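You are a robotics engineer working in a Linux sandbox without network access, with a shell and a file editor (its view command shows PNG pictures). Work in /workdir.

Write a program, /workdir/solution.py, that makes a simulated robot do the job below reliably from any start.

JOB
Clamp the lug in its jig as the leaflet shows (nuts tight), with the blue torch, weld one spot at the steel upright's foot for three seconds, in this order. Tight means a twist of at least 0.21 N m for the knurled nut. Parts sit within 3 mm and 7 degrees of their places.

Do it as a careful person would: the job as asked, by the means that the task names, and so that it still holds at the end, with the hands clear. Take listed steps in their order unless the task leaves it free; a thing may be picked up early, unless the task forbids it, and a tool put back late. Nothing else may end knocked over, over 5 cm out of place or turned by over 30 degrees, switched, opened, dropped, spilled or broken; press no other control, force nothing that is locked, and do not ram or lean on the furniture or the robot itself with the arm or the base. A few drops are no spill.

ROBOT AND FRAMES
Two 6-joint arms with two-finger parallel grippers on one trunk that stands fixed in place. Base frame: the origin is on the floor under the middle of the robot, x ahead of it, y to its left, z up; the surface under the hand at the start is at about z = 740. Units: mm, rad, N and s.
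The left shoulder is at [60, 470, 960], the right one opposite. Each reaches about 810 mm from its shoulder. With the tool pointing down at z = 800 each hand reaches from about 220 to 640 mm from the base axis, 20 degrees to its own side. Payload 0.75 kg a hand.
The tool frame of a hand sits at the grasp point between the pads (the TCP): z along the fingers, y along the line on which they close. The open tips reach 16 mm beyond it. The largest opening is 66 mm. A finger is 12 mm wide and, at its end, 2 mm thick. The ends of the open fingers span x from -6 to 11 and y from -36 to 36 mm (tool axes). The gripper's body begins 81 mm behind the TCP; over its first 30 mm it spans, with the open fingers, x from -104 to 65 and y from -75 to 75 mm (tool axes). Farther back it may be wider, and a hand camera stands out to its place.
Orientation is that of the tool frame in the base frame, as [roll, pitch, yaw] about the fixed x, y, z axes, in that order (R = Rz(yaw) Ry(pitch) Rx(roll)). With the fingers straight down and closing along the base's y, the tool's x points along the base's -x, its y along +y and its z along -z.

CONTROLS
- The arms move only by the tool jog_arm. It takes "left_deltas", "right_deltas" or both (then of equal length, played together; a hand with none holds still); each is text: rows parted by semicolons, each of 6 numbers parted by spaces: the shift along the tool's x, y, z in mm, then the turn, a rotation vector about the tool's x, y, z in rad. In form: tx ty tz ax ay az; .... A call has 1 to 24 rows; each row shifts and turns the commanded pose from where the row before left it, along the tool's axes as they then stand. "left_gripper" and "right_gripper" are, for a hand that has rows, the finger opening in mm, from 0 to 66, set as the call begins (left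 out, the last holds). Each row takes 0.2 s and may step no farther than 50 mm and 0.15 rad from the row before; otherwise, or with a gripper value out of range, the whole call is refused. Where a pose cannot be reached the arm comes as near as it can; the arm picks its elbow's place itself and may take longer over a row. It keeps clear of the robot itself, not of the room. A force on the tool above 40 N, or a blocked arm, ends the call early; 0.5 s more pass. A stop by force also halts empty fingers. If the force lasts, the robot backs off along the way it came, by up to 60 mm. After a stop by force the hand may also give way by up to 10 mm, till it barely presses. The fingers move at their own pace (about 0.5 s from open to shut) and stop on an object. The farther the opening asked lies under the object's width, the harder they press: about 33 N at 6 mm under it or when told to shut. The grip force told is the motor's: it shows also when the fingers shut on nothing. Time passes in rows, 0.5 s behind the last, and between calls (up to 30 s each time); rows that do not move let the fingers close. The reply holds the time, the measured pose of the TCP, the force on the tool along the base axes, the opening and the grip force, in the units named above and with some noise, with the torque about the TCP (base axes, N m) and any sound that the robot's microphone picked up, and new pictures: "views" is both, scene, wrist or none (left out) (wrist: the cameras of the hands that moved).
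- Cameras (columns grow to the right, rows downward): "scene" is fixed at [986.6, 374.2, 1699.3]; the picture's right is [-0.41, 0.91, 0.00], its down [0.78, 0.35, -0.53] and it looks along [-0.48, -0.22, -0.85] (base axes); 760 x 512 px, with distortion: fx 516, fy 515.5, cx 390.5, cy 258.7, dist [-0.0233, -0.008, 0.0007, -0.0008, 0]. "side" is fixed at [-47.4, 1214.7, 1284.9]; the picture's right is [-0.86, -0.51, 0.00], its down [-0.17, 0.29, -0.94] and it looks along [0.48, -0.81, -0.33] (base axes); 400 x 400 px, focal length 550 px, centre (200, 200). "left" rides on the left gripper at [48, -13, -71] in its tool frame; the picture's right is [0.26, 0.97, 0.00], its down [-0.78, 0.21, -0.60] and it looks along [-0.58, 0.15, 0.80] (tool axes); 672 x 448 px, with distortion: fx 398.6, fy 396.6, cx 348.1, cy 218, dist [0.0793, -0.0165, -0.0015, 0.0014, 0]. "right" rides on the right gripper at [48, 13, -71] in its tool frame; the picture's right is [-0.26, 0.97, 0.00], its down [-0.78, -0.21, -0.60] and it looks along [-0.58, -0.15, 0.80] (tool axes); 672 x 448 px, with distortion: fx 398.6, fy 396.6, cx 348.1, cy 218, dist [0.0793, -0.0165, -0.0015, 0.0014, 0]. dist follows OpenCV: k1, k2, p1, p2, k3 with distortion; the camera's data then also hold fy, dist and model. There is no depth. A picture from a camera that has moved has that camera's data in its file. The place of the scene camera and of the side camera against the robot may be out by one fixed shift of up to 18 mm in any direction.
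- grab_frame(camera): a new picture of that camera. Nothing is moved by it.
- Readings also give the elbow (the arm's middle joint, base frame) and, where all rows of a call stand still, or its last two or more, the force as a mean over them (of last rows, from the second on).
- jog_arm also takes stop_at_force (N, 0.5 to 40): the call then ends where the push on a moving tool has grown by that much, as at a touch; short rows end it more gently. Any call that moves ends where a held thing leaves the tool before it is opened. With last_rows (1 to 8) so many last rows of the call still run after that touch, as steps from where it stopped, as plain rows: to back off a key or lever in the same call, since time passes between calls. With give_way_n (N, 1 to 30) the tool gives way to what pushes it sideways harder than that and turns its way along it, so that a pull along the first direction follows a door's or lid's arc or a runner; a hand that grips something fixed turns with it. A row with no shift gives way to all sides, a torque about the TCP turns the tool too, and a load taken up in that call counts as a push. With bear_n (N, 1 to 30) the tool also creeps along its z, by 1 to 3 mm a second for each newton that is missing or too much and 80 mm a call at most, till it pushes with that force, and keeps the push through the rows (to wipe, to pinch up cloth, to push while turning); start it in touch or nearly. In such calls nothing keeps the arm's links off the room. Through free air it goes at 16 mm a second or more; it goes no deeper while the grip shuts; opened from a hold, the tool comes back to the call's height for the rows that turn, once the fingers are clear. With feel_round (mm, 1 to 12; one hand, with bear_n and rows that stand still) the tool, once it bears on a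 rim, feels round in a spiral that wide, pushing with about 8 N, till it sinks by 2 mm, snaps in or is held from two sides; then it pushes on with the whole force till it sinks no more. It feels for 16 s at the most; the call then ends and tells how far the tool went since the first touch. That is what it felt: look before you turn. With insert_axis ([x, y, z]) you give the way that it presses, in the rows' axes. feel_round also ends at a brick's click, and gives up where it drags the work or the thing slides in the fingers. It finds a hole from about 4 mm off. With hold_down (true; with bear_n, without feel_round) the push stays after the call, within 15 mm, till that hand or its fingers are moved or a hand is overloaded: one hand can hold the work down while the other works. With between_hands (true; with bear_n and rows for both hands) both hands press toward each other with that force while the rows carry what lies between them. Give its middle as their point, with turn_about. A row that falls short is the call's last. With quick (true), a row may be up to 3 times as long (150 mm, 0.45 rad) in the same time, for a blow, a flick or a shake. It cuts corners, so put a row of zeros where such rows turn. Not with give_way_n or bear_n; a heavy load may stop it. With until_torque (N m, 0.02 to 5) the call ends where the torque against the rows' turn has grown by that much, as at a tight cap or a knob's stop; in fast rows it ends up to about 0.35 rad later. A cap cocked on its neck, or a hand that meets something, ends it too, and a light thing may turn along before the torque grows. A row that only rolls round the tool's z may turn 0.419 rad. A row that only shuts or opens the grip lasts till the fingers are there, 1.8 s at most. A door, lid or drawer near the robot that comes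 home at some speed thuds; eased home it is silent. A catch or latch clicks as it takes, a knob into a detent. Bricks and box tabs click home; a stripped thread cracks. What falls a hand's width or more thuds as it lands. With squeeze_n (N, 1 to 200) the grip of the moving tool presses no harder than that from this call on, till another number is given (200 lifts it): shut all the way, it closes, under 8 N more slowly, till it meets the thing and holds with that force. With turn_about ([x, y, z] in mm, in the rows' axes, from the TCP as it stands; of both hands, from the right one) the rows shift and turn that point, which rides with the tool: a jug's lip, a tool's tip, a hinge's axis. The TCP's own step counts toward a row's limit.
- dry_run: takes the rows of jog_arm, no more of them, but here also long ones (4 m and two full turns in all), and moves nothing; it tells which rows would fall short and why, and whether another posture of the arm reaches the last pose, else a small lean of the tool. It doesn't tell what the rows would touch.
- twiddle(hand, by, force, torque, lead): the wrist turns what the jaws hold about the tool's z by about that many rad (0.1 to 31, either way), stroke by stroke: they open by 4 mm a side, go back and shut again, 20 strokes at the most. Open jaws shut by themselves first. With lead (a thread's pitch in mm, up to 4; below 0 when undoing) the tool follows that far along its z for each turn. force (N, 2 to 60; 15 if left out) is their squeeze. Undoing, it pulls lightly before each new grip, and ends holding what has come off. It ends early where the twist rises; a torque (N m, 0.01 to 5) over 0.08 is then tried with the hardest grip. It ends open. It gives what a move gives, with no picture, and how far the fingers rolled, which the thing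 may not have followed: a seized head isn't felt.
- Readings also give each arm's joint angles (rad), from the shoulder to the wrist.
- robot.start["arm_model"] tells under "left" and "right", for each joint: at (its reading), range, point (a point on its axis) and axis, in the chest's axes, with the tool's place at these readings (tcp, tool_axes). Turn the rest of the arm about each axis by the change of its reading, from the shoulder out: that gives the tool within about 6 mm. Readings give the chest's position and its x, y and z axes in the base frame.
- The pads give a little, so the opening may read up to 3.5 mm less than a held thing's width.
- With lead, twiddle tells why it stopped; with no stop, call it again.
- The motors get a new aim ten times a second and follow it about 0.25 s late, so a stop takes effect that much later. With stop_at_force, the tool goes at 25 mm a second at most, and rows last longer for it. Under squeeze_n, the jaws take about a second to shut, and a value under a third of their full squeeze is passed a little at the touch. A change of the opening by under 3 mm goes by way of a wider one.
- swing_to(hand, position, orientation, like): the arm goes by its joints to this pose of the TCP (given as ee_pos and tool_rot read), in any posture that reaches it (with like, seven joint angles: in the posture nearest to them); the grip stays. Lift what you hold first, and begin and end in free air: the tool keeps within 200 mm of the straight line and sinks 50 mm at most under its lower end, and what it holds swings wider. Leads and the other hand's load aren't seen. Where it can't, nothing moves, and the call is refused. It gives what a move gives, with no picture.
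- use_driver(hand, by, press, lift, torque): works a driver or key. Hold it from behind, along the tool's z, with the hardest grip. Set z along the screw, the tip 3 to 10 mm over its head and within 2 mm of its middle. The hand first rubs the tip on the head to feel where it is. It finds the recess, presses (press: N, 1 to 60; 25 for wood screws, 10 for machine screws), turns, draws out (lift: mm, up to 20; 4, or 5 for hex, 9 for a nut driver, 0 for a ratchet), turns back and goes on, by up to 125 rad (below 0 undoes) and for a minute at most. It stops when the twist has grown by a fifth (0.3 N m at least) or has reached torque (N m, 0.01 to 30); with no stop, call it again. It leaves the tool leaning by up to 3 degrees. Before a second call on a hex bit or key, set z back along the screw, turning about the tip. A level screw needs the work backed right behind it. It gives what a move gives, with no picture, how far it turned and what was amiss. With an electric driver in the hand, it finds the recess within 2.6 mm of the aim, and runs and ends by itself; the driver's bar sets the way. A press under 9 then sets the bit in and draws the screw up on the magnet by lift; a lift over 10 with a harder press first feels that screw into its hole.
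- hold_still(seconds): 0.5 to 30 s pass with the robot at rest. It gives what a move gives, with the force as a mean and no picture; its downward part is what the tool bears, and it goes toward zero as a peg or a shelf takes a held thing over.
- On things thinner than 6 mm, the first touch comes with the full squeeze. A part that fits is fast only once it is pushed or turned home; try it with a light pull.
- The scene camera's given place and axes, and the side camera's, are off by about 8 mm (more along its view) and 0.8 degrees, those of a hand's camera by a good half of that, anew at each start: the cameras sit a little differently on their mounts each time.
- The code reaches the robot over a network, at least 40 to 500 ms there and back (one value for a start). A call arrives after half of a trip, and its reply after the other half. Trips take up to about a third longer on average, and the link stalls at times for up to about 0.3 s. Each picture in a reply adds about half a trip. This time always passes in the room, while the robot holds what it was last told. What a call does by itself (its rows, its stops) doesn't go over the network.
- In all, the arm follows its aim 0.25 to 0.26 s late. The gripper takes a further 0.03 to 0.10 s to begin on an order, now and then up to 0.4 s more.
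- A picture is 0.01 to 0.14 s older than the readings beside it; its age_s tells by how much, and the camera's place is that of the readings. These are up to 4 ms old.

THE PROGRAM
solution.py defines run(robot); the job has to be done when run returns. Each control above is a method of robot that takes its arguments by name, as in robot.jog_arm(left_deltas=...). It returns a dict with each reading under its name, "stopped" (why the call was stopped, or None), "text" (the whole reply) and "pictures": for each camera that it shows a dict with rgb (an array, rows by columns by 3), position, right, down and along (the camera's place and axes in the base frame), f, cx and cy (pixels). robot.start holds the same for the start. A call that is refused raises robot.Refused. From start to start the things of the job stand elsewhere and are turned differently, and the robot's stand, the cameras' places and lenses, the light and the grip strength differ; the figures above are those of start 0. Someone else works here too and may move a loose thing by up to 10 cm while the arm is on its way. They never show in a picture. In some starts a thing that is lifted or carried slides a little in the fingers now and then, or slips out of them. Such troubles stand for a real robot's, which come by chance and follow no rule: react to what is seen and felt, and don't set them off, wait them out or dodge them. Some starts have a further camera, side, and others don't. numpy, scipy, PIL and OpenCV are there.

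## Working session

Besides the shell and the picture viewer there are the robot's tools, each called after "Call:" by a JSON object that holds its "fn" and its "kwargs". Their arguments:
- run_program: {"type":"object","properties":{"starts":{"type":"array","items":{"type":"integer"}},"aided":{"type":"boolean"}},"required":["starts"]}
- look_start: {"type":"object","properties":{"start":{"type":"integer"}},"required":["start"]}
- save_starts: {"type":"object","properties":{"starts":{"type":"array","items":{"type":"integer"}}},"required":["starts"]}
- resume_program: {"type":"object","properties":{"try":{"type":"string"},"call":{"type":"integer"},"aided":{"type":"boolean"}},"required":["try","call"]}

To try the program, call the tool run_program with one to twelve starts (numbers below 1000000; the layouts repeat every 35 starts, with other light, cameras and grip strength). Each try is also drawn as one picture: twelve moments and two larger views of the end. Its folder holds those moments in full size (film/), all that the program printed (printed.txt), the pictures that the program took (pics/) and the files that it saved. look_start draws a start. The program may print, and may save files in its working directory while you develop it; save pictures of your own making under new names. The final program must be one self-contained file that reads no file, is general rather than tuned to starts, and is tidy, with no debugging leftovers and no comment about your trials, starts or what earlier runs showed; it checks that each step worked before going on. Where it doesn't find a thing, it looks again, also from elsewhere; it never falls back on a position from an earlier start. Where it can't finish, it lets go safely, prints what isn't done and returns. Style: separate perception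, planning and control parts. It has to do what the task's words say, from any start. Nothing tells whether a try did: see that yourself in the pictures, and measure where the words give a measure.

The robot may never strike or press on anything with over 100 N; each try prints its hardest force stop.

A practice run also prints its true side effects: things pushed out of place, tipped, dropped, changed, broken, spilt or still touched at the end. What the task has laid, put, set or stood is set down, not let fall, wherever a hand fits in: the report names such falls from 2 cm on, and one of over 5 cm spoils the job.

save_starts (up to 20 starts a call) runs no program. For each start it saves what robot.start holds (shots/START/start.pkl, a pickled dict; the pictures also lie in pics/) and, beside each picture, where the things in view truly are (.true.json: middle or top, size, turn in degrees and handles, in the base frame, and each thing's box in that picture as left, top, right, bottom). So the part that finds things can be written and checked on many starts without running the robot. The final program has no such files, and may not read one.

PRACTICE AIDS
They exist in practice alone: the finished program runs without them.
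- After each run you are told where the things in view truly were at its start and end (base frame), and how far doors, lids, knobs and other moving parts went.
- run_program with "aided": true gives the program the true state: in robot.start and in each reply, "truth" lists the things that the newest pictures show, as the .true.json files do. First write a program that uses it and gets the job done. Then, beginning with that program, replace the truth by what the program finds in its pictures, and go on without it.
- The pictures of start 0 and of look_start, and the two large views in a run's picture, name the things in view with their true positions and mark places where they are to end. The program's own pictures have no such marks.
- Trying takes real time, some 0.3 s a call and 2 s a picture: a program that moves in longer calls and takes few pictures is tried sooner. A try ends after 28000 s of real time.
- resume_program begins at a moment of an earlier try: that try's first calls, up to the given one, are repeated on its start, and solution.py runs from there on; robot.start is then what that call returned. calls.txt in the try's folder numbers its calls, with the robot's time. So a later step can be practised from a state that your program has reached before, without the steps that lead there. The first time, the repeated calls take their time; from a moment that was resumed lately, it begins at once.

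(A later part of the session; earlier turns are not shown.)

```bash
cd /workdir; cat src/c_fit.py src/d_hand.py
```

```text
# ======================================================================================
# Perception: fitting the shapes' edges to pictures
# ======================================================================================

class Frame:
    """A pose to be estimated, with what is expected of it; without `sigma` it is taken as known."""

    def __init__(self, local, sigma=None, parent=None):
        self.local, self.expected, self.sigma, self.parent = local.copy(), local.copy(), sigma, parent
        self.covariance = np.zeros((6, 6))

    @property
    def world(self):
        return self.parent.world @ self.local if self.parent else self.local

    def free_chain(self):
        return [self] * (self.sigma is not None) + (self.parent.free_chain() if self.parent else [])


class Body:
    """A shape at a frame. With weight 0 it only hides what lies behind it."""

    def __init__(self, shape, frame, weight=1.0):
        self.shape, self.frame, self.weight = shape, frame, weight


class View:
    """A picture whose camera sits at `mount` on `frame`."""

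    ANGLES = 12
    FAR = 1e4

    def __init__(self, picture, frame, mount=np.eye(4)):
        self.rgb = np.ascontiguousarray(picture["rgb"], dtype=np.uint8)
        self.frame, self.mount = frame, mount
        self.focal = np.array([picture["f"], picture.get("fy", picture["f"])], float)
        self.centre = np.array([picture["cx"], picture["cy"]], float) - 0.5
        self.dist = np.array(picture.get("dist", np.zeros(5)), float)
        self.sight = np.zeros(self.rgb.shape[:2], np.float32)
        self.sight[3:-3, 3:-3] = self.FAR
        self.tones = cv2.GaussianBlur(np.sqrt(self.rgb.astype(np.float32) + 25.0) * 22.0, (0, 0), 0.7)
        self._edge_maps = {}

    @property
    def camera(self):
        return self.frame.world @ self.mount

    def project(self, points):
        """Pixels of world points; those far outside the picture come out as large numbers."""
        local = apply(inv(self.camera), points)
        x, y = (local[:, :2] / np.maximum(local[:, 2:], 1.0)).T
        k1, k2, p1, p2, k3 = self.dist
        r2 = np.minimum(x * x + y * y, 1.5)
        radial = 1 + r2 * (k1 + r2 * (k2 + r2 * k3))
        near = r2 < 1.5
        u = x * radial + near * (2 * p1 * x * y + p2 * (r2 + 2 * x * x))
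        v = y * radial + near * (2 * p2 * x * y + p1 * (r2 + 2 * y * y))
        return np.c_[u, v] * self.focal + self.centre

    def rays(self, pixels):
        K = np.array([[self.focal[0], 0, self.centre[0]], [0, self.focal[1], self.centre[1]], [0, 0, 1]])
        flat = cv2.undistortPoints(np.asarray(pixels, float).reshape(-1, 1, 2), K, self.dist)[:, 0]
        return np.c_[flat, np.ones(len(flat))] @ self.camera[:3, :3].T

    def at_height(self, pixels, z):
        rays, eye = self.rays(pixels), self.camera[:3, 3]
        return eye + rays * ((z - eye[2]) / np.minimum(rays[:, 2:], -1e-3))

    def depths(self, points):
        return (points - self.camera[:3, 3]) @ self.camera[:3, 2]

    def shows(self, pixels, depths=FAR - 1):
        """Whether the sight through these pixels is free as far as these depths."""
        rows, columns = self.sight.shape
        cells = np.round(pixels).clip(0, [columns - 1, rows - 1]).astype(int)
        return (self.sight[cells[..., 1], cells[..., 0]] > depths) & (depths > 10)

    def flow(self, points, frame):
        """How the pixels of world points move with each of a frame's six steps: n x 2 x 6."""
        camera, world = self.camera, frame.world
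        local = apply(inv(camera), points)
        lens = np.zeros((len(points), 2, 3))
        lens[:, 0, 0] = lens[:, 1, 1] = 1
        lens[:, :, 2] = -local[:, :2] / local[:, 2:]
        lens *= self.focal[:, None] / local[:, 2, None, None]
        axes = world[:3, :3].T
        motion = np.concatenate([np.broadcast_to(axes, (len(points), 3, 3)),
                                 np.cross(axes, (points - world[:3, 3])[:, None])], 1)
        return lens @ (motion @ camera[:3, :3]).transpose(0, 2, 1)

    def edge_maps(self, slack):
        """For each direction, how clear an edge lies within about `slack` pixels: from 0 to 1."""
        if slack not in self._edge_maps:
            smooth = cv2.GaussianBlur(self.tones, (0, 0), 0.9)
            gx, gy = (cv2.Sobel(smooth, cv2.CV_32F, k, 1 - k, scale=0.125) for k in (1, 0))
            xx, xy, yy = (gx * gx).mean(2), (gx * gy).mean(2), (gy * gy).mean(2)
            strength = (xx + yy) / (xx + yy + 9.0)
            direction = 0.5 * np.arctan2(2 * xy, xx - yy)
            disc = cv2.getStructuringElement(cv2.MORPH_ELLIPSE, (slack // 2 * 2 + 1,) * 2)
            maps = np.array([cv2.GaussianBlur(cv2.dilate(strength * np.cos(direction - np.float32(a)) ** 12, disc),
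                                              (0, 0), 0.5 * slack)
                             for a in np.arange(self.ANGLES) * np.pi / self.ANGLES])
            self._edge_maps[slack] = maps - 0.5 * maps.mean(0)
        return self._edge_maps[slack]


class Trace:
    """Points along the edges of a body that a view should show."""

    def __init__(self, view, body, bodies, spacing=4.0):
        self.view, self.body = view, body
        world, edges = body.frame.world, body.shape.edges
        eye = apply(inv(world), view.camera[:3, 3])
        sight = unit(eye - 0.5 * (edges[:, 0:3] + edges[:, 3:6]))
        one, two = (sight * edges[:, 6:9]).sum(1) > 0, (sight * edges[:, 9:12]).sum(1) > 0
        index = np.flatnonzero(np.where(edges[:, 12] > 0, one != two, one | two))
        start, way = edges[index, 0:3], edges[index, 3:6] - edges[index, 0:3]
        distance = np.linalg.norm(start + 0.5 * way - eye, axis=1)
        counts = np.ceil(np.linalg.norm(way, axis=1) * view.focal[0] / distance / spacing).clip(1, 200).astype(int)
        which = np.repeat(np.arange(len(index)), counts)
        share = (np.arange(len(which)) - (np.cumsum(counts) - counts)[which] + 0.5) / counts[which]
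        local = start[which] + way[which] * share[:, None]
        points = apply(world, local)
        pixels = view.project(points)
        tangents = (view.project(apply(world, local + 0.1 * (way / counts[:, None])[which])) - pixels) * 10
        lengths = np.linalg.norm(tangents, axis=1)
        depths = view.depths(points)
        keep = view.shows(pixels, depths) & (lengths > 0.2)
        for other in bodies:
            back = inv(other.frame.world)
            for prism in other.shape.prisms:
                keep[keep] = ~prism.hides(apply(back, view.camera[:3, 3]), apply(back, points[keep]))
        self.edge, self.share = index[which][keep], share[keep]  #DBG
        self.local, self.pixels, self.tangents = local[keep], pixels[keep], unit(tangents[keep])
        self.normals, self.depths = self.tangents[:, ::-1] * [1, -1], depths[keep]
        self.weights = (np.minimum(lengths / spacing, 1.5) * edges[index, 13][which])[keep] * body.weight

    def flows(self):
        """For each free frame that matters here, how the points' pixels move with it."""
        points = apply(self.body.frame.world, self.local)
        carried, carrying = self.body.frame.free_chain(), self.view.frame.free_chain()
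        return {frame: sign * self.view.flow(points, frame)
                for sign, chain, other in ((1, carried, carrying), (-1, carrying, carried))
                for frame in chain if frame not in other}

    def find_edges(self, reach):
        """Look across the expected edge for those in the picture, up to `reach` pixels to each side."""
        across = np.arange(-reach - 2, reach + 3.0)
        self.offsets = self.strengths = np.zeros((0, len(across) - 4))
        if not len(self.pixels):
            return
        lines = self.pixels[:, None] + across[:, None] * self.normals[:, None]
        profile = sum(cv2.remap(self.view.tones, (lines + k * self.tangents[:, None]).astype(np.float32), None,
                                cv2.INTER_CUBIC, borderMode=cv2.BORDER_REPLICATE) for k in (-1.6, 0, 1.6)) / 3
        slope = np.sqrt(((profile[:, 2:] - profile[:, :-2]) ** 2).mean(2)) / 2
        left, middle, right = slope[:, :-2], slope[:, 1:-1], slope[:, 2:]
        peak = (middle >= left) & (middle > right)
        peak &= self.view.shows(lines[:, 2:-2], self.depths[:, None])
        fine = 0.5 * (right - left) / np.maximum(2 * middle - left - right, 1e-6)
        self.offsets = across[2:-2] + fine.clip(-0.5, 0.5)
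        self.strengths = peak * middle ** 3 / (middle ** 3 + 12.0) * (middle / (middle.max(1)[:, None] + 1e-6)) ** 0.3

    def match(self, scale):
        """Each point's distance to its likeliest edge (pixels), and how well that fits: from 0 to 1."""
        now = self.view.project(apply(self.body.frame.world, self.local))
        misses = self.offsets - ((now - self.pixels) * self.normals).sum(1)[:, None]
        fits = self.strengths / (1 + (misses / (2 * scale)) ** 2) ** 2
        best = (np.arange(len(fits)), fits.argmax(1))
        return misses[best], fits[best]


class Fit:
    """Moves the free frames of views and bodies until the bodies' edges lie on those in the pictures."""

    def __init__(self, views, bodies, reaches=(8, 4, 3)):
        frames = list(dict.fromkeys(f for thing in [*views, *bodies] for f in thing.frame.free_chain()))
        self.views, self.bodies = views, bodies
        for reach in reaches:
            self.traces = [Trace(v, b, bodies) for v in views for b in bodies if b.weight > 0]
            for trace in self.traces:
                trace.find_edges(reach)
            if frames:
                slopes = [self._slopes(trace, frames) for trace in self.traces]
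                for scale in np.geomspace(0.35 * reach, max(0.15 * reach, 0.6), 5):
                    self._step(frames, slopes, scale)

    @staticmethod
    def _slopes(trace, frames):
        flows = trace.flows()
        return np.hstack([np.einsum("ni,nij->nj", trace.normals, flows[f]) if f in flows
                          else np.zeros((len(trace.local), 6)) for f in frames])

    def _step(self, frames, slopes, scale):
        firmness = np.concatenate([f.sigma ** -2.0 for f in frames])
        A = np.diag(firmness)
        b = firmness * np.concatenate([to_step(inv(f.local) @ f.expected) for f in frames])
        for trace, J in zip(self.traces, slopes):
            misses, fits = trace.match(scale)
            weights = trace.weights * fits / (2.5 * scale) ** 2
            A += J.T @ (J * weights[:, None])
            b += J.T @ (weights * misses)
        covariance = np.linalg.inv(A)
        for k, (frame, step) in enumerate(zip(frames, (covariance @ b).reshape(-1, 6))):
            frame.local = frame.local @ from_step(step)
            frame.covariance = covariance[6 * k:6 * k + 6, 6 * k:6 * k + 6]

    def support(self, body=None, view=None):
        """The share of the expected edges that the pictures show, and how many points tell so."""
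        found = total = 0.0
        for trace in self.traces:
            if body in (None, trace.body) and view in (None, trace.view):
                found += trace.weights @ trace.match(1.0)[1]
                total += trace.weights.sum()
        return found / max(total, 1e-6), total


def search(views, bodies, frame, steps, slack, only=None):
    """Give a frame the one of many small steps (n x 6) that puts most edges near those in the pictures."""
    scores, total = np.zeros(len(steps)), 1e-6
    for view, body in itertools.product(views, only or bodies):
        trace = Trace(view, body, bodies, spacing=7.0)
        flow = trace.flows().get(frame)
        if flow is None or body.weight == 0 or not len(flow):
            continue
        maps = np.where(view.sight > np.median(trace.depths), view.edge_maps(slack), np.float32(0.1))
        layer = np.round(np.arctan2(*trace.normals.T[::-1]) / np.pi * view.ANGLES).astype(int) % view.ANGLES
        for k in range(0, len(steps), 1000):
            moved = np.round(trace.pixels[:, :, None] + flow @ steps[k:k + 1000].T).astype(int)
            u, v = moved[:, 0].clip(0, maps.shape[2] - 1), moved[:, 1].clip(0, maps.shape[1] - 1)
            scores[k:k + 1000] += trace.weights @ maps[layer[:, None], v, u]
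        total += trace.weights.sum()
    off = (steps - to_step(inv(frame.local) @ frame.expected)) / frame.sigma
    scores = scores / total - 0.002 * (off ** 2).sum(1)
    frame.local = frame.local @ from_step(steps[scores.argmax()])
    return scores.max()


def step_grid(spans, pitches, axes=np.eye(3)):
    """All steps within six spans (mm, then degrees), given along `axes`."""
    ranges = [np.arange(-(span // pitch), span // pitch + 1) * pitch for span, pitch in zip(spans, pitches)]
    grid = np.array(np.meshgrid(*ranges)).reshape(6, -1).T
    return np.c_[grid[:, :3] @ axes.T, np.radians(grid[:, 3:]) @ axes.T]


# ======================================================================================
# Perception: the fingers in their own camera
# ======================================================================================

# Corners of the finger on the tool's +y side, with the gripper shut (tool frame).
FINGER = dict(tip=(8.0, 0.1, 16.8), tip_back=(-1.7, -0.1, 16.3), tip_out=(7.8, 1.8, 17.0), root=(18.3, 6.4, -37.7),
              root_out=(18.1, 23.6, -33.3), root_back=(-22.1, 5.5, -40.7), window=(1.8, 1.9, -0.8),
              window_front=(10.0, 6.4, -43.5), window_back=(-12.3, 5.7, -40.7))
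FINGER_LINES = [("tip", "tip_back"), ("tip_back", "root_back"), ("tip", "tip_out"), ("tip_out", "root_out"),
                ("tip", "root"), ("window", "window_front"), ("window", "window_back")]
FINGER_HULLS = [ConvexHull(points).equations for points in (
    [*FINGER.values(), (-1.7, 1.8, 16.3), (-30, 7.5, -63), (-30, 30, -63), (10, 8, -63), (10, 30, -63)],
    [(x, y, z) for x, z in circle(15.5, -49.0, 19.6, 12) for y in (7.3, 28.0)] + [(18, 6.4, -37), (18, 25, -37)])]


def finger_outline(gap):
    def corner(name, side):
        return (np.array(FINGER[name]) + [0, gap / 2, 0]) * [1, side, 1]
    return Shape(lines=[(corner(a, side), corner(b, side)) for a, b in FINGER_LINES for side in (-1, 1)])


def finger_depths(view, gap):
    """For each pixel of a hand's camera, the depth at which a finger blocks the sight."""
    rows, columns = view.sight.shape
    u, v = np.meshgrid(np.arange(0.5, columns, 2), np.arange(0.5, rows, 2))
    rays = (view.rays(np.c_[u.ravel(), v.ravel()]) @ view.frame.world[:3, :3]).astype(np.float32)
    depths = np.full(len(rays), View.FAR, np.float32)
    for planes, side in itertools.product(FINGER_HULLS, (-1, 1)):
        eye = view.mount[:3, 3] * [1, side, 1] - [0, gap / 2, 0]
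        enters, leaves = np.zeros(len(rays), np.float32), np.full(len(rays), View.FAR, np.float32)
        for plane in planes:
            rate = rays @ np.float32(plane[:3] * [1, side, 1]) + 1e-9
            depth = -np.float32(plane[:3] @ eye + plane[3]) / rate
            np.maximum(enters, depth, out=enters, where=rate < 0)
            np.minimum(leaves, depth, out=leaves, where=rate > 0)
        np.minimum(depths, enters, out=depths, where=enters < leaves)
    depths = cv2.resize(depths.reshape(u.shape), (columns, rows), interpolation=cv2.INTER_NEAREST)
    return np.minimum(view.sight, cv2.erode(depths, np.ones((7, 7), np.uint8)))


def camera_pose(picture):
    u, _, v = np.linalg.svd(np.array([picture["right"], picture["down"], picture["along"]], float).T)
    return pose(picture["position"], u @ v)


def told_mount(hand):
    """Where the readings take a hand's camera to be in the tool frame."""
    side = 1 if hand == "left" else -1
    along = unit([-0.577, 0.153 * side, 0.802])
    right = unit(np.cross(along, [0, 0, 1]))
    return pose([48, -12.8 * side, -70.5], np.c_[right, np.cross(along, right), along])


def true_mount(picture, hand, gap):
    """Where the camera is in the tool frame, from a picture of the open fingers; and how well that fits."""
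    mount = Frame(told_mount(hand), spread([9, 9, 15], 0.4))
    view, fingers = View(picture, mount), Body(finger_outline(gap), Frame(np.eye(4)))
    search([view], [fingers], mount, step_grid([8, 8, 12, 0, 0, 0], [0.7, 0.7, 1.5, 1, 1, 1]), 3)
    support = Fit([view], [fingers], (12, 8, 6, 4, 3, 3)).support()[0]
    return mount.local, support
```

```bash
cd /workdir; cat src/e_model.py src/g_plan.py src/h_arm.py
```

```text
# ======================================================================================
# Perception: where an arm truly is
# ======================================================================================

def turns(axis, angles):
    """Rotation matrices about the y (1) or z (2) axis for an array of angles in rad."""
    i, j = (axis + 1) % 3, (axis + 2) % 3
    R = np.zeros(np.shape(angles) + (3, 3))
    R[..., axis, axis] = 1
    R[..., i, i] = R[..., j, j] = np.cos(angles)
    R[..., j, i] = np.sin(angles)
    R[..., i, j] = -R[..., j, i]
    return R


class Chain:
    """An arm's kinematics, for one posture or an array of them.

    The joints are: the waist's bearing, the upper arm's lean from the vertical, the elbow's bend,
    the forearm's roll, the wrist's bend and the tool's roll.
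    """

    LOW = np.array([-2.0, -0.6, 0.30, -1.9, 0.22, -3.0])
    HIGH = np.array([2.0, 1.39, 2.6, 1.9, 2.15, 3.0])

    def __init__(self, model, chest):
        points = np.array([model["point"][k] for k in (1, 3, 5)] + [model["tcp"]])
        self.shoulder = points[0] + np.round(chest)
        self.links = np.linalg.norm(np.diff(points, axis=0), axis=1)

    def forward(self, q):
        forearm = turns(2, q[..., 0]) @ turns(1, q[..., 1] + q[..., 2])
        parts = (turns(2, q[..., 0]) @ turns(1, q[..., 1]), forearm,
                 forearm @ turns(2, q[..., 3]) @ turns(1, q[..., 4]) @ turns(2, q[..., 5]))
        T = np.zeros(q.shape[:-1] + (4, 4))
        T[..., :3, :3], T[..., 3, 3] = parts[2], 1
        T[..., :3, 3] = self.shoulder + sum(R[..., 2] * length for R, length in zip(parts, self.links))
        return T

    def joints(self, T):
        """The posture for a tool pose; for one out of reach the elbow comes out straight."""
        upper, fore, hand = self.links
        x, y, z = np.moveaxis(T[..., :3, 3] - T[..., :3, 2] * hand - self.shoulder, -1, 0)
        waist = np.arctan2(y, x)
        elbow = np.arccos(np.clip((x * x + y * y + z * z - upper ** 2 - fore ** 2) / (2 * upper * fore), -1, 1))
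        lean = np.arctan2(np.hypot(x, y), z) - np.arctan2(fore * np.sin(elbow), upper + fore * np.cos(elbow))
        M = np.swapaxes(turns(2, waist) @ turns(1, lean + elbow), -1, -2) @ T[..., :3, :3]
        return np.stack([waist, lean, elbow, np.arctan2(M[..., 1, 2], M[..., 0, 2]),
                         np.arccos(M[..., 2, 2].clip(-1, 1)), np.arctan2(M[..., 2, 1], -M[..., 2, 0])], -1)

    def margin(self, q):
        """How far (rad) a posture is from the nearest limit."""
        return np.minimum(q - self.LOW, self.HIGH - q).min(-1)


def mismatch(A, B):
    """The shift and the turn, along the base's axes, that lead from poses A to poses B."""
    spin = Rotation.from_matrix(B[..., :3, :3] @ np.swapaxes(A[..., :3, :3], -1, -2)).as_rotvec()
    return np.concatenate([B[..., :3, 3] - A[..., :3, 3], spin], -1)


def nudged(T, step):
    return pose(T[:3, 3] + step[:3], Rotation.from_rotvec(step[3:]).as_matrix() @ T[:3, :3])


class Calibration:
    """Learns from sightings of the jig where the tool is at given readings.

    Its terms are the joints' offsets, the sag of shoulder and elbow, and shifts of the base and the tool.
    What they leave unexplained is spread smoothly over nearby postures.
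    """

    PRIOR = np.r_[np.radians([1.5, 1.0, 1.2, 3.0, 1.8, 2.2, 0.3, 0.3]), 9, 9, 0.7, 0.5, 0.5, 0.7]
    REST = spread(0.7, 0.2)
    SMOOTH = np.array([0.6, 0.4, 0.6, 0.8, 0.7, 1.5])
    MEMORY = 60

    def __init__(self, chain):
        self.chain, self.terms, self.sightings = chain, np.zeros(len(self.PRIOR)), []

    def _offsets(self, q, terms):
        sag = np.zeros_like(q)
        sag[..., 1], sag[..., 2] = terms[6] * np.sin(q[..., 1]), terms[7] * np.sin(q[..., 1] + q[..., 2])
        return terms[:6] + sag

    def _model(self, q, terms):
        return pose(terms[8:11]) @ self.chain.forward(q + self._offsets(q, terms)) @ pose(terms[11:])

    def _slopes(self, q):
        now = self._model(q, self.terms)
        return np.stack([mismatch(now, self._model(q, self.terms + d)).ravel() * 100
                         for d in np.diag(self.PRIOR) / 100], -1)

    def _kinship(self, a, b):
        near = np.exp(-0.5 * (((a[:, None] - b[None]) / self.SMOOTH) ** 2).sum(-1))
        return np.kron(near, np.diag(self.REST ** 2))

    def add(self, q, tool, covariance):
        self.sightings.append((q, tool, 4 * covariance + np.diag(spread(0.15, 0.04) ** 2)))
        if len(self.sightings) > self.MEMORY:
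            distances = [np.abs((s[0] - q) / self.SMOOTH).sum() for s in self.sightings[:-1]]
            del self.sightings[int(np.argmin(distances))]
        self.postures, tools, noises = map(np.array, zip(*self.sightings))
        rest = self._kinship(self.postures, self.postures) + block_diag(*noises)
        for _ in range(2):
            self.slopes = self._slopes(self.postures)
            self.factor = cho_factor(self.slopes @ self.slopes.T + rest)
            misses = mismatch(self._model(self.postures, self.terms), tools).ravel()
            self.pull = cho_solve(self.factor, misses + self.slopes @ (self.terms / self.PRIOR))
            self.terms = self.PRIOR * (self.slopes.T @ self.pull)

    def _rest(self, q):
        return self._kinship(q[None], self.postures) @ self.pull if self.sightings else np.zeros(6)

    def tool(self, q):
        return nudged(self._model(q, self.terms), self._rest(q))

    def doubt(self, q):
        """How far (mm, degrees) the tool may be from where it is thought to be."""
        slopes = self._slopes(q)
        covariance = slopes @ slopes.T + np.diag(self.REST ** 2)
        if self.sightings:
            link = slopes @ self.slopes.T + self._kinship(q[None], self.postures)
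            covariance -= link @ cho_solve(self.factor, link.T)
        doubts = np.sqrt(np.diag(covariance))
        return doubts[:3].max(), np.degrees(doubts[3:].max())

    def rough_joints(self, tools):
        """The readings for tool poses, within a millimetre or two, and their margins."""
        true = self.chain.joints(pose(-self.terms[8:11]) @ tools @ pose(-self.terms[11:]))
        q = true - self._offsets(true - self.terms[:6], self.terms)
        return q, np.minimum(self.chain.margin(q), true[..., 2] - Chain.LOW[2])

    def joints(self, tool):
        return self.rough_joints(nudged(tool, -self._rest(self.rough_joints(tool)[0])))[0]


# ======================================================================================
# Planning: grasps, reach and clearance
# ======================================================================================

PAD = np.array([3.0, 0.0, 14.0])  # where the fingertips pinch, in the tool frame


def hand_at(point, heading, lean, flipped, tilt=0.0):
    """The tool pose that pinches at a point, its fingers leaning from straight down toward a heading.

    A flipped hand has its camera on top. `tilt` raises the finger on the heading's left.
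    """
    return pose(point) @ rz(heading) @ rx(tilt) @ ry(180 - lean) @ rz(180 * flipped) @ pose(-PAD)


def hand_points(gap):
    """Points on the outside of a hand, in the tool frame."""
    finger = [np.linspace(FINGER[a], FINGER[b], 5) for a, b in FINGER_LINES[1:2] + FINGER_LINES[3:5]]
    finger += [[(25, 8, -49), (25, 28, -49), (-30, 8, -63), (-30, 30, -63), (22, 42, -81), (-35, 42, -81)]]
    body = [(x, y, z) for y in (0, 22) for x, z in ((40, -66), (58, -66), (65, -81), (-65, -88), (-105, -96),
                                                    (-114, -116))]
    body += [(x, y, z) for x, y in ((-35, 30), (35, 30)) for z in (-140, -200)] + [(22, 52, -81), (-35, 52, -81)]
    half = np.vstack([np.vstack(finger) + [0, gap / 2, 0], body])
    return np.vstack([half, half * [1, -1, 1]])


def clearance(tools, gap, bodies):
    """For each tool pose, the room between the hand and the table or the bodies.

    Parts of the hand far from the fingertips count as nearer than they are.
    """
    local = hand_points(gap)
    points = local @ np.swapaxes(tools[..., :3, :3], -1, -2) + tools[..., None, :3, 3]
    room = points[..., 2] - TABLE
    for body in bodies:
        near = np.linalg.norm(points - body.frame.world[:3, 3], axis=-1) < body.shape.size + 30
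        for prism in body.shape.prisms:
            inside = apply(inv(body.frame.world @ prism.place), points[near])
            beyond = np.maximum(prism.low - inside, inside - prism.high)
            room[near] = np.minimum(room[near], np.linalg.norm(beyond.clip(0), axis=1) + beyond.max(1).clip(None, 0))
    return (room - 0.06 * np.linalg.norm((local - PAD)[:, ::2], axis=1)).min(-1)


# ======================================================================================
# Control: one arm
# ======================================================================================

OPEN = 66.0


class Trouble(Exception):
    """A step that did not work."""


class Arm:
    """Moves an arm through true tool poses. It leads each joint by what friction holds it back."""

    def __init__(self, robot, hand):
        self.robot, self.hand = robot, hand
        self.chain = Chain(robot.start["arm_model"][hand], robot.start["chest position"])
        self.calibration = Calibration(self.chain)
        self._note(robot.start)
        self.command, self.wanted = self.q.copy(), self.q.copy()
        self.heading, self.trim = np.zeros(6), np.zeros(6)
        self.mount = true_mount(robot.start["pictures"][hand], hand, self.gap)[0]
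        self.held = None

    @property
    def tool(self):
        return self.calibration.tool(self.q)

    def _note(self, reply):
        position, angles, self.gap, self.force, self.moment = (
            np.array(reply[f"{self.hand}_{name}"]) for name in ("ee_pos", "tool_rot", "finger_gap", "force", "moment"))
        self.q = self.chain.joints(pose(position, Rotation.from_euler("xyz", angles).as_matrix()))

    def view(self):
        picture = self.robot.grab_frame(camera=self.hand)["pictures"][self.hand]
        self.q = self.chain.joints(camera_pose(picture) @ inv(told_mount(self.hand)))
        view = View(picture, Frame(self.tool), self.mount)
        view.sight = finger_depths(view, self.gap)
        return view

    def _jog(self, commands, opening=None, **options):
        """Send postures as rows; tells why the arm stopped short of the last, if it did."""
        path = [self.command]
        for command in commands:
            distance, angle = apart(*self.chain.forward(np.array([path[-1], command])))
            path += list(np.linspace(path[-1], command, 2 + int(max(distance / 44, angle / 7.5)))[1:])
        poses = self.chain.forward(np.array(path))
        rows = [" ".join(f"{v:.6f}" for v in to_step(inv(a) @ b)) for a, b in zip(poses, poses[1:])]
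        if opening is not None:
            options[f"{self.hand}_gripper"] = float(np.clip(opening, 0, OPEN))
        for first in range(0, len(rows), 24):
            reply = self.robot.jog_arm(**{f"{self.hand}_deltas": ";".join(rows[first:first + 24])}, **options)
            self._note(reply)
            self.reply = reply  #DBG
            if reply["stopped"] or "short" in reply["text"]:
                print("   STOP", self.hand, reply["stopped"], [l for l in reply["text"].split("\n") if "short" in l])  #DBG
                self.restart()
                return reply["stopped"] or "fell short"
        self.command = path[-1]
        return None

    def restart(self):
        self.command, self.wanted, self.heading = self.q.copy(), self.q.copy(), np.zeros(6)

    def _lag(self, q):
        rising = -0.03 * np.clip(q[1], 0.2, 0.72)
        forward, back = [0.0055, 0.004, 0.005, 0.001, 0.001, 0.004], [-0.0055, rising, -0.005, -0.001, -0.001, -0.004]
        return np.select([self.heading > 0, self.heading < 0], [forward, back], 0.0) + self.trim

    def follow(self, postures, free=True, **options):
        """Pass through postures. A move through free air also teaches how far the joints trail."""
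        commands, turned_at = [], self.q.copy()
        furthest = self.q.copy()
        for q in postures:
            back = (np.abs(q - furthest) > 0.0012) & (np.sign(q - furthest) != self.heading)
            turned_at[back], self.heading[back] = furthest[back], np.sign(q - furthest)[back]
            furthest = np.where((q - furthest) * self.heading > 0, q, furthest)
            commands.append(q + self._lag(q))
        self.wanted = postures[-1]
        stopped = self._jog(commands, **options)
        if free and not stopped:
            moved = (self.q - turned_at) * self.heading > 0.002
            behind = (self.wanted - self.q) * self.heading > 0
            self.trim += (moved | behind) * (self.wanted - self.q) * 0.6
        return stopped

    def swing(self, q, **options):
        """Go to a posture by the joints."""
        ends = np.linspace(self.wanted, q, 9)
        steps = np.array([apart(a, b) for a, b in itertools.pairwise(self.chain.forward(ends))])
        count = 2 + int((steps.sum(0) / [34, 6.5]).max())
        shares = np.r_[np.arange(1, count), count - 0.3, count] / count
        return self.follow(self.wanted + shares[:, None] * (q - self.wanted), **options)

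    def glide(self, *tools, pace=12.0, **options):
        """Go along straight lines through tool poses, `pace` mm a row."""
        postures, last = [], self.tool
        for tool in tools:
            distance, angle = apart(last, tool)
            count = 1 + int(max(distance / pace, angle / 5))
            postures += [self.calibration.joints(nudged(last, mismatch(last, tool) * k / count))
                         for k in range(1, count + 1)]
            last = tool
        return self.follow(postures, **options)

    def settle(self, tool, within=0.6, tries=4):
        for _ in range(tries):
            if apart(self.tool, tool)[0] < within:
                break
            self.glide(tool)

    def grip(self, opening, **options):
        self._jog([self.command] * 2, opening, **options)
```

```bash
cd /workdir; cat exp/lib.py dbg/rec.py build.py al.py tile.py
```

```text
DOWN=rx(180)@rz(180)
def lean(az,tilt,flip=0,side=0): return rz(az)@rx(side)@ry(-tilt)@DOWN@rz(180*flip)
def go(arm,T,**k):
    q,m=arm.calibration.rough_joints(T)
    if m<0: print('UNREACHABLE',six(T),q,m); return
    arm.swing(arm.calibration.joints(T),**k)
def sight(arm,bodies,label='jig',held=None):
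    v=arm.view(); mm,dg=arm.calibration.doubt(arm.q); v.frame.sigma=spread(2*mm+1,2*dg+.3); T0=v.frame.local; t=time.time()
    if held: held.frame.parent=v.frame; bodies=bodies+[held]
    if mm>2.5 or dg>.7: search([v],bodies,v.frame,step_grid(np.r_[[min(12,3*mm)]*3,[min(6,3*dg)]*3],[4,4,6,2,2,3]),10)
    search([v],bodies,v.frame,step_grid([3,3,4,1.5,1.5,2],[1.5,1.5,2,.75,.75,1]),4)
    F=Fit([v],bodies,(8,6,4,3)); s=F.support(bodies[0]); show(F,label)
    R=np.kron(np.eye(2),v.frame.local[:3,:3]); C=R@v.frame.covariance@R.T
    print(REC.n,arm.hand,label,'doubt %.1f %.2f'%(mm,dg),'moved',deg(mismatch(T0,v.frame.local)),'sup %.2f %d'%s,'sd',deg(np.sqrt(np.diag(C))),'%.1fs'%(time.time()-t))
    if s[0]>.5: arm.calibration.add(arm.q,v.frame.local,C)
    if held: print('    held',six(held.frame.local),'sup %.2f %d'%F.support(held),'world',six(held.frame.world))
    return F
def locate(arm,bodies,label,span=10,ang=6):
    v=arm.view(); b=bodies[0]; T0=b.frame.local; b.frame.expected=T0; b.frame.sigma=spread([span,span,2],[.5,.5,ang])
    search([v],bodies,b.frame,step_grid([span,span,2,0,0,ang],[1,1,2,1,1,1.5]),4)
    F=Fit([v],bodies,(8,6,4,3)); show(F,label); b.frame.sigma=None
    print(REC.n,arm.hand,label,'at',six(b.frame.world),'moved',deg(mismatch(T0,b.frame.local)),'sup',['%.2f %d'%F.support(x) for x in bodies])
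def from_truth(things):
    W={}
    for t in things:
        k={'slotted plate':PLATE,'steel upright':UPRIGHT,'gusset':GUSSET,'strap clamp':CLAMP,'knurled nut':NUT,'slotted board':BOARD}.get(t['name'])
        if k: W.setdefault(t['name'].split()[-1],[]).append(Body(k,Frame(shift(*t['centre'][:2],t['foot_top_z'][0]+7*(k in(GUSSET,UPRIGHT)))@rz(t['yaw']))))
        if t['name']=='blue torch': W['jig']=[Body(JIG,Frame(shift(t['centre'][0]-20,t['centre'][1]+280,740)))]; W['torch']=t['centre']
    bd=W.setdefault('board',[Body(BOARD,Frame(W['plate'][0].frame.local@shift(0,50,-20)))])[0].frame
    for b in W['plate']+W['upright']+W['gusset']: b.frame=Frame(inv(bd.local)@b.frame.local,None,bd)
    return W
def tour(arm,jig):
    J=jig.frame.local; s=1 if arm.hand=='left' else -1
    for p,l in (((-90,20*s,190),lean(0,10,0)),((-70,30*s,110),lean(-80*s,20,0)),((-130,90*s,200),lean(-20*s,5,0)),((0,0,160),lean(0,38,1)),((-30,0,90),lean(0,38,1))):
        go(arm,J@pose(p)@l); sight(arm,[jig])
    print(arm.hand,'terms',np.degrees(arm.calibration.terms[:8]),arm.calibration.terms[8:],'trim',arm.trim*1000)
def park(arm):
    s=1 if arm.hand=='left' else -1
    go(arm,shift(300,330*s,960)@lean(-30*s,0))
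def rep(arm,label): print(REC.n,label,'tool',arm.tool[:3,3],'err',deg(mismatch(arm.calibration.tool(arm.wanted),arm.tool)),'lag',(1000*(arm.command-arm.q)).round(),'F',arm.force,'M',arm.moment,'gap',arm.gap)
def pick(A,b,G,opening,ctx,label,**k):
    T=A.tool.copy(); T[2,3]=max(T[2,3],880); A.glide(T,pace=30)
    go(A,shift(0,0,100)@b.frame.world@G,opening=66); locate(A,ctx,label)
    go(A,shift(0,0,35)@b.frame.world@G); locate(A,ctx,label,4,2)
    T=b.frame.world@G
    A.glide(shift(0,0,22)@T,opening=opening,pace=4); A.glide(shift(0,0,3)@T,pace=3); rep(A,'over')
    A.glide(T,pace=1); A.settle(T,1.0); rep(A,'down')
    H=inv(A.tool)@b.frame.world
    A.grip(0,**k); rep(A,'shut'); print(REC.last[A.hand+'_finger_force'])
    A.glide(shift(0,0,20)@T,pace=4); rep(A,'up'); A.glide(shift(0,0,100)@T,pace=25); rep(A,'up')
    H[1,3]=inv(G)[1,3]
    b.frame=Frame(H,spread(1.5,[2,4,2])); print('H',six(H))
def hover(A,b,seat,entry,ctx,label):
    go(A,shift(0,0,80)@seat@inv(b.frame.local))
    for z in (20,4):
        A.glide(shift(0,0,entry+z)@seat@inv(b.frame.local),pace=z/2); rep(A,'hover'); sight(A,ctx,label,b); print(truth(label))
def lower(A,b,seat,zs,entry):
    T=seat@inv(b.frame.local)
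    for z in zs:
        A.glide(shift(0,0,z)@T,pace=.7,free=z>entry); rep(A,f'z{z}')
def release(A,b,seat,opening,ctx,label):
    T=seat@inv(b.frame.local)
    A.grip(opening); rep(A,'open'); A.glide(shift(0,0,45)@T); A.grip(66); b.frame=Frame(seat); locate(A,[b]+ctx,label+'_seated',4,3); print(truth(label))
import pickle, time, base64, zlib, traceback
np.set_printoptions(precision=2, suppress=True, linewidth=170)
class Rec:
    def __init__(s, robot, n0=0):
        s.r = robot; s.log = []; s.start = robot.start; s.Refused = robot.Refused; s.n = n0; s.wait = 0; s.pics = 0; s.t0 = time.time(); s.add('start', {}, robot.start)
        global REC; REC = s
    def add(s, n, k, r):
        r = dict(r); r['pictures'] = {c: {a: b for a, b in p.items() if a != 'rgb'} for c, p in r.get('pictures', {}).items()}
        s.pics += len(r['pictures'])
        s.log.append(dict(name=n, args=k, reply=r, n=s.n))
    def __getattr__(s, n):
        def f(**k):
            t = time.time(); r = getattr(s.r, n)(**k); s.wait += time.time() - t; s.n += 1; s.add(n, k, r); s.last = r
            return r
        return f
    def save(s):
        pickle.dump(s.log, open('log.pkl', 'wb'))
        print(f'calls {s.n} pics {s.pics} wait {s.wait:.0f} total {time.time()-s.t0:.0f}')
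class _P(pickle.Pickler):
    def persistent_id(s, o):
        if isinstance(o, Rec): return 'REC'
        if isinstance(o, (Shape, type)):
            for k, v in globals().items():
                if v is o and (isinstance(o, Shape) or o.__module__ == Shape.__module__): return k
class _U(pickle.Unpickler):
    def persistent_load(s, k): return globals().get(k)
def checkpoint(name, state):
    _P(open(f'state_{REC.n:04d}_{name}.pkl', 'wb')).dump(state); print(f'== checkpoint {name} call {REC.n} t={time.time()-REC.t0:.0f}')
def restore(blob):
    import io
    return _U(io.BytesIO(zlib.decompress(base64.b64decode(blob)))).load()
def six(T):
    s = to_step(T); return np.r_[s[:3], np.degrees(s[3:])]
def deg(s): return np.r_[s[:3], np.degrees(s[3:])]
def show(fit, label):
    for i, view in enumerate(fit.views):
        im = (255 * (view.rgb[:, :, ::-1] / 255.) ** 0.75).astype(np.uint8).copy()
        for t in fit.traces:
            if t.view is not view or not len(t.local): continue
            for p, f in zip(view.project(apply(t.body.frame.world, t.local)), t.match(1.0)[1]):
                x, y = int(round(p[0])), int(round(p[1]))
                if 0 <= x < im.shape[1] and 0 <= y < im.shape[0]: im[y, x] = (0, 255, 0) if f > 0.5 else (255, 0, 255)
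        cv2.imwrite(f'v{REC.n:04d}{"abc"[i]}_{label}.png', im)
def truth(name):
    for e in REC.log[::-1]:
        out = [(t['centre'], t.get('yaw'), t.get('tilt')) for t in e['reply'].get('truth', []) if name in t['name']]
        if out: return out
"""python3 build.py [exp/file.py] [run:start call]  -> solution.py (debug);  python3 build.py final"""
import sys,glob,base64,zlib,re
a=sys.argv[1:]
src=''.join(open(f).read() for f in sorted(glob.glob('src/[a-z]_*.py')))
if a[:1]==['final']:
    src=''.join(l for l in src.splitlines(True) if '#DBG' not in l)
    src=re.sub(r'\n{4,}','\n\n\n',src).rstrip()+'\n'
else:
    src+=open('dbg/rec.py').read(); blob=None; n=0
    if len(a)>1:
        n=int(a[2]); f=glob.glob('runs/'+a[1].replace(':','_start')+f'*/state_{n:04d}_*.pkl')[0]; print(f)
        blob=base64.b64encode(zlib.compress(open(f,'rb').read())).decode()
    src+=f'STATE={blob!r}\nN0={n}\n'+(open('exp/lib.py').read() if a[0].startswith('exp/e') else '')+open(a[0]).read()
compile(src,'solution.py','exec'); open('solution.py','w').write(src); print(len(src.splitlines()),'lines')
from dev import *
from viz import *
from tile import tile
import time
for _f in sorted(glob.glob('/workdir/src/[a-z]_*.py'))+['/workdir/dbg/rec.py','/workdir/exp/lib.py']: exec(compile(open(_f).read(),_f,'exec'))
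def pic(p):
    p=dict(p); p['rgb']=cv2.imread(p['file'])[:,:,::-1]; return p
def start(s): return pickle.load(open(f'/workdir/shots/{s}/start.pkl','rb'))
def things(s):
    out={}
    for f in sorted(glob.glob(f'/workdir/shots/{s}/pics/*.true.json')):
        for t in json.load(open(f))['things']: out[t['name'],tuple(t['centre'])]=t
    return list(out.values())
_s=start(0); CAL={h:Calibration(Chain(_s['arm_model'][h],_s['chest position'])) for h in('left','right')}
def state(run,n): 
    return _U(open(glob.glob(rundir(run)+f'/state_{n:04d}_*')[0],'rb')).load()
exec('def adjust'+open('/workdir/ba.py').read().split('def adjust')[1])
import cv2,sys,numpy as np,glob
def tile(files,out,cols=3,scale=1.0,gamma=1.0):
    ims=[]
    for f in files:
        im=cv2.imread(f) if isinstance(f,str) else f.copy()
        if gamma!=1: im=(255*(im/255.)**gamma).astype(np.uint8)
        if ims or scale!=1:
            sz=(ims[0].shape[1],ims[0].shape[0]) if ims else (int(im.shape[1]*scale),int(im.shape[0]*scale))
            im=cv2.resize(im,sz,interpolation=cv2.INTER_AREA if sz[0]<im.shape[1] else cv2.INTER_CUBIC)
        if isinstance(f,str): cv2.putText(im,f.split('/')[-1][:-4],(5,im.shape[0]-8),0,0.6,(0,255,255),1)
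        ims.append(im)
    while len(ims)%cols: ims.append(np.zeros_like(ims[0]))
    cv2.imwrite(out,np.vstack([np.hstack(ims[i:i+cols]) for i in range(0,len(ims),cols)]))
if __name__=='__main__':
    d=sorted(glob.glob('runs/'+sys.argv[1].replace(':','_start')+('' if ':' in sys.argv[1] else '_*')))[0]; cols=int(sys.argv[2]); sc=float(sys.argv[3])
    fs=[]
    for n in sys.argv[4:]:
        g=sorted(glob.glob(f'{d}/pics/{n}*.png')) or sorted(glob.glob(f'{d}/{n}*.png')+glob.glob(f'{d}/{n}*.jpg'))
        fs.append(g[0])
    tile(fs,'tmp/a.png',cols,sc,1.0 if sys.argv[4][0]=="v" else 0.75)
```

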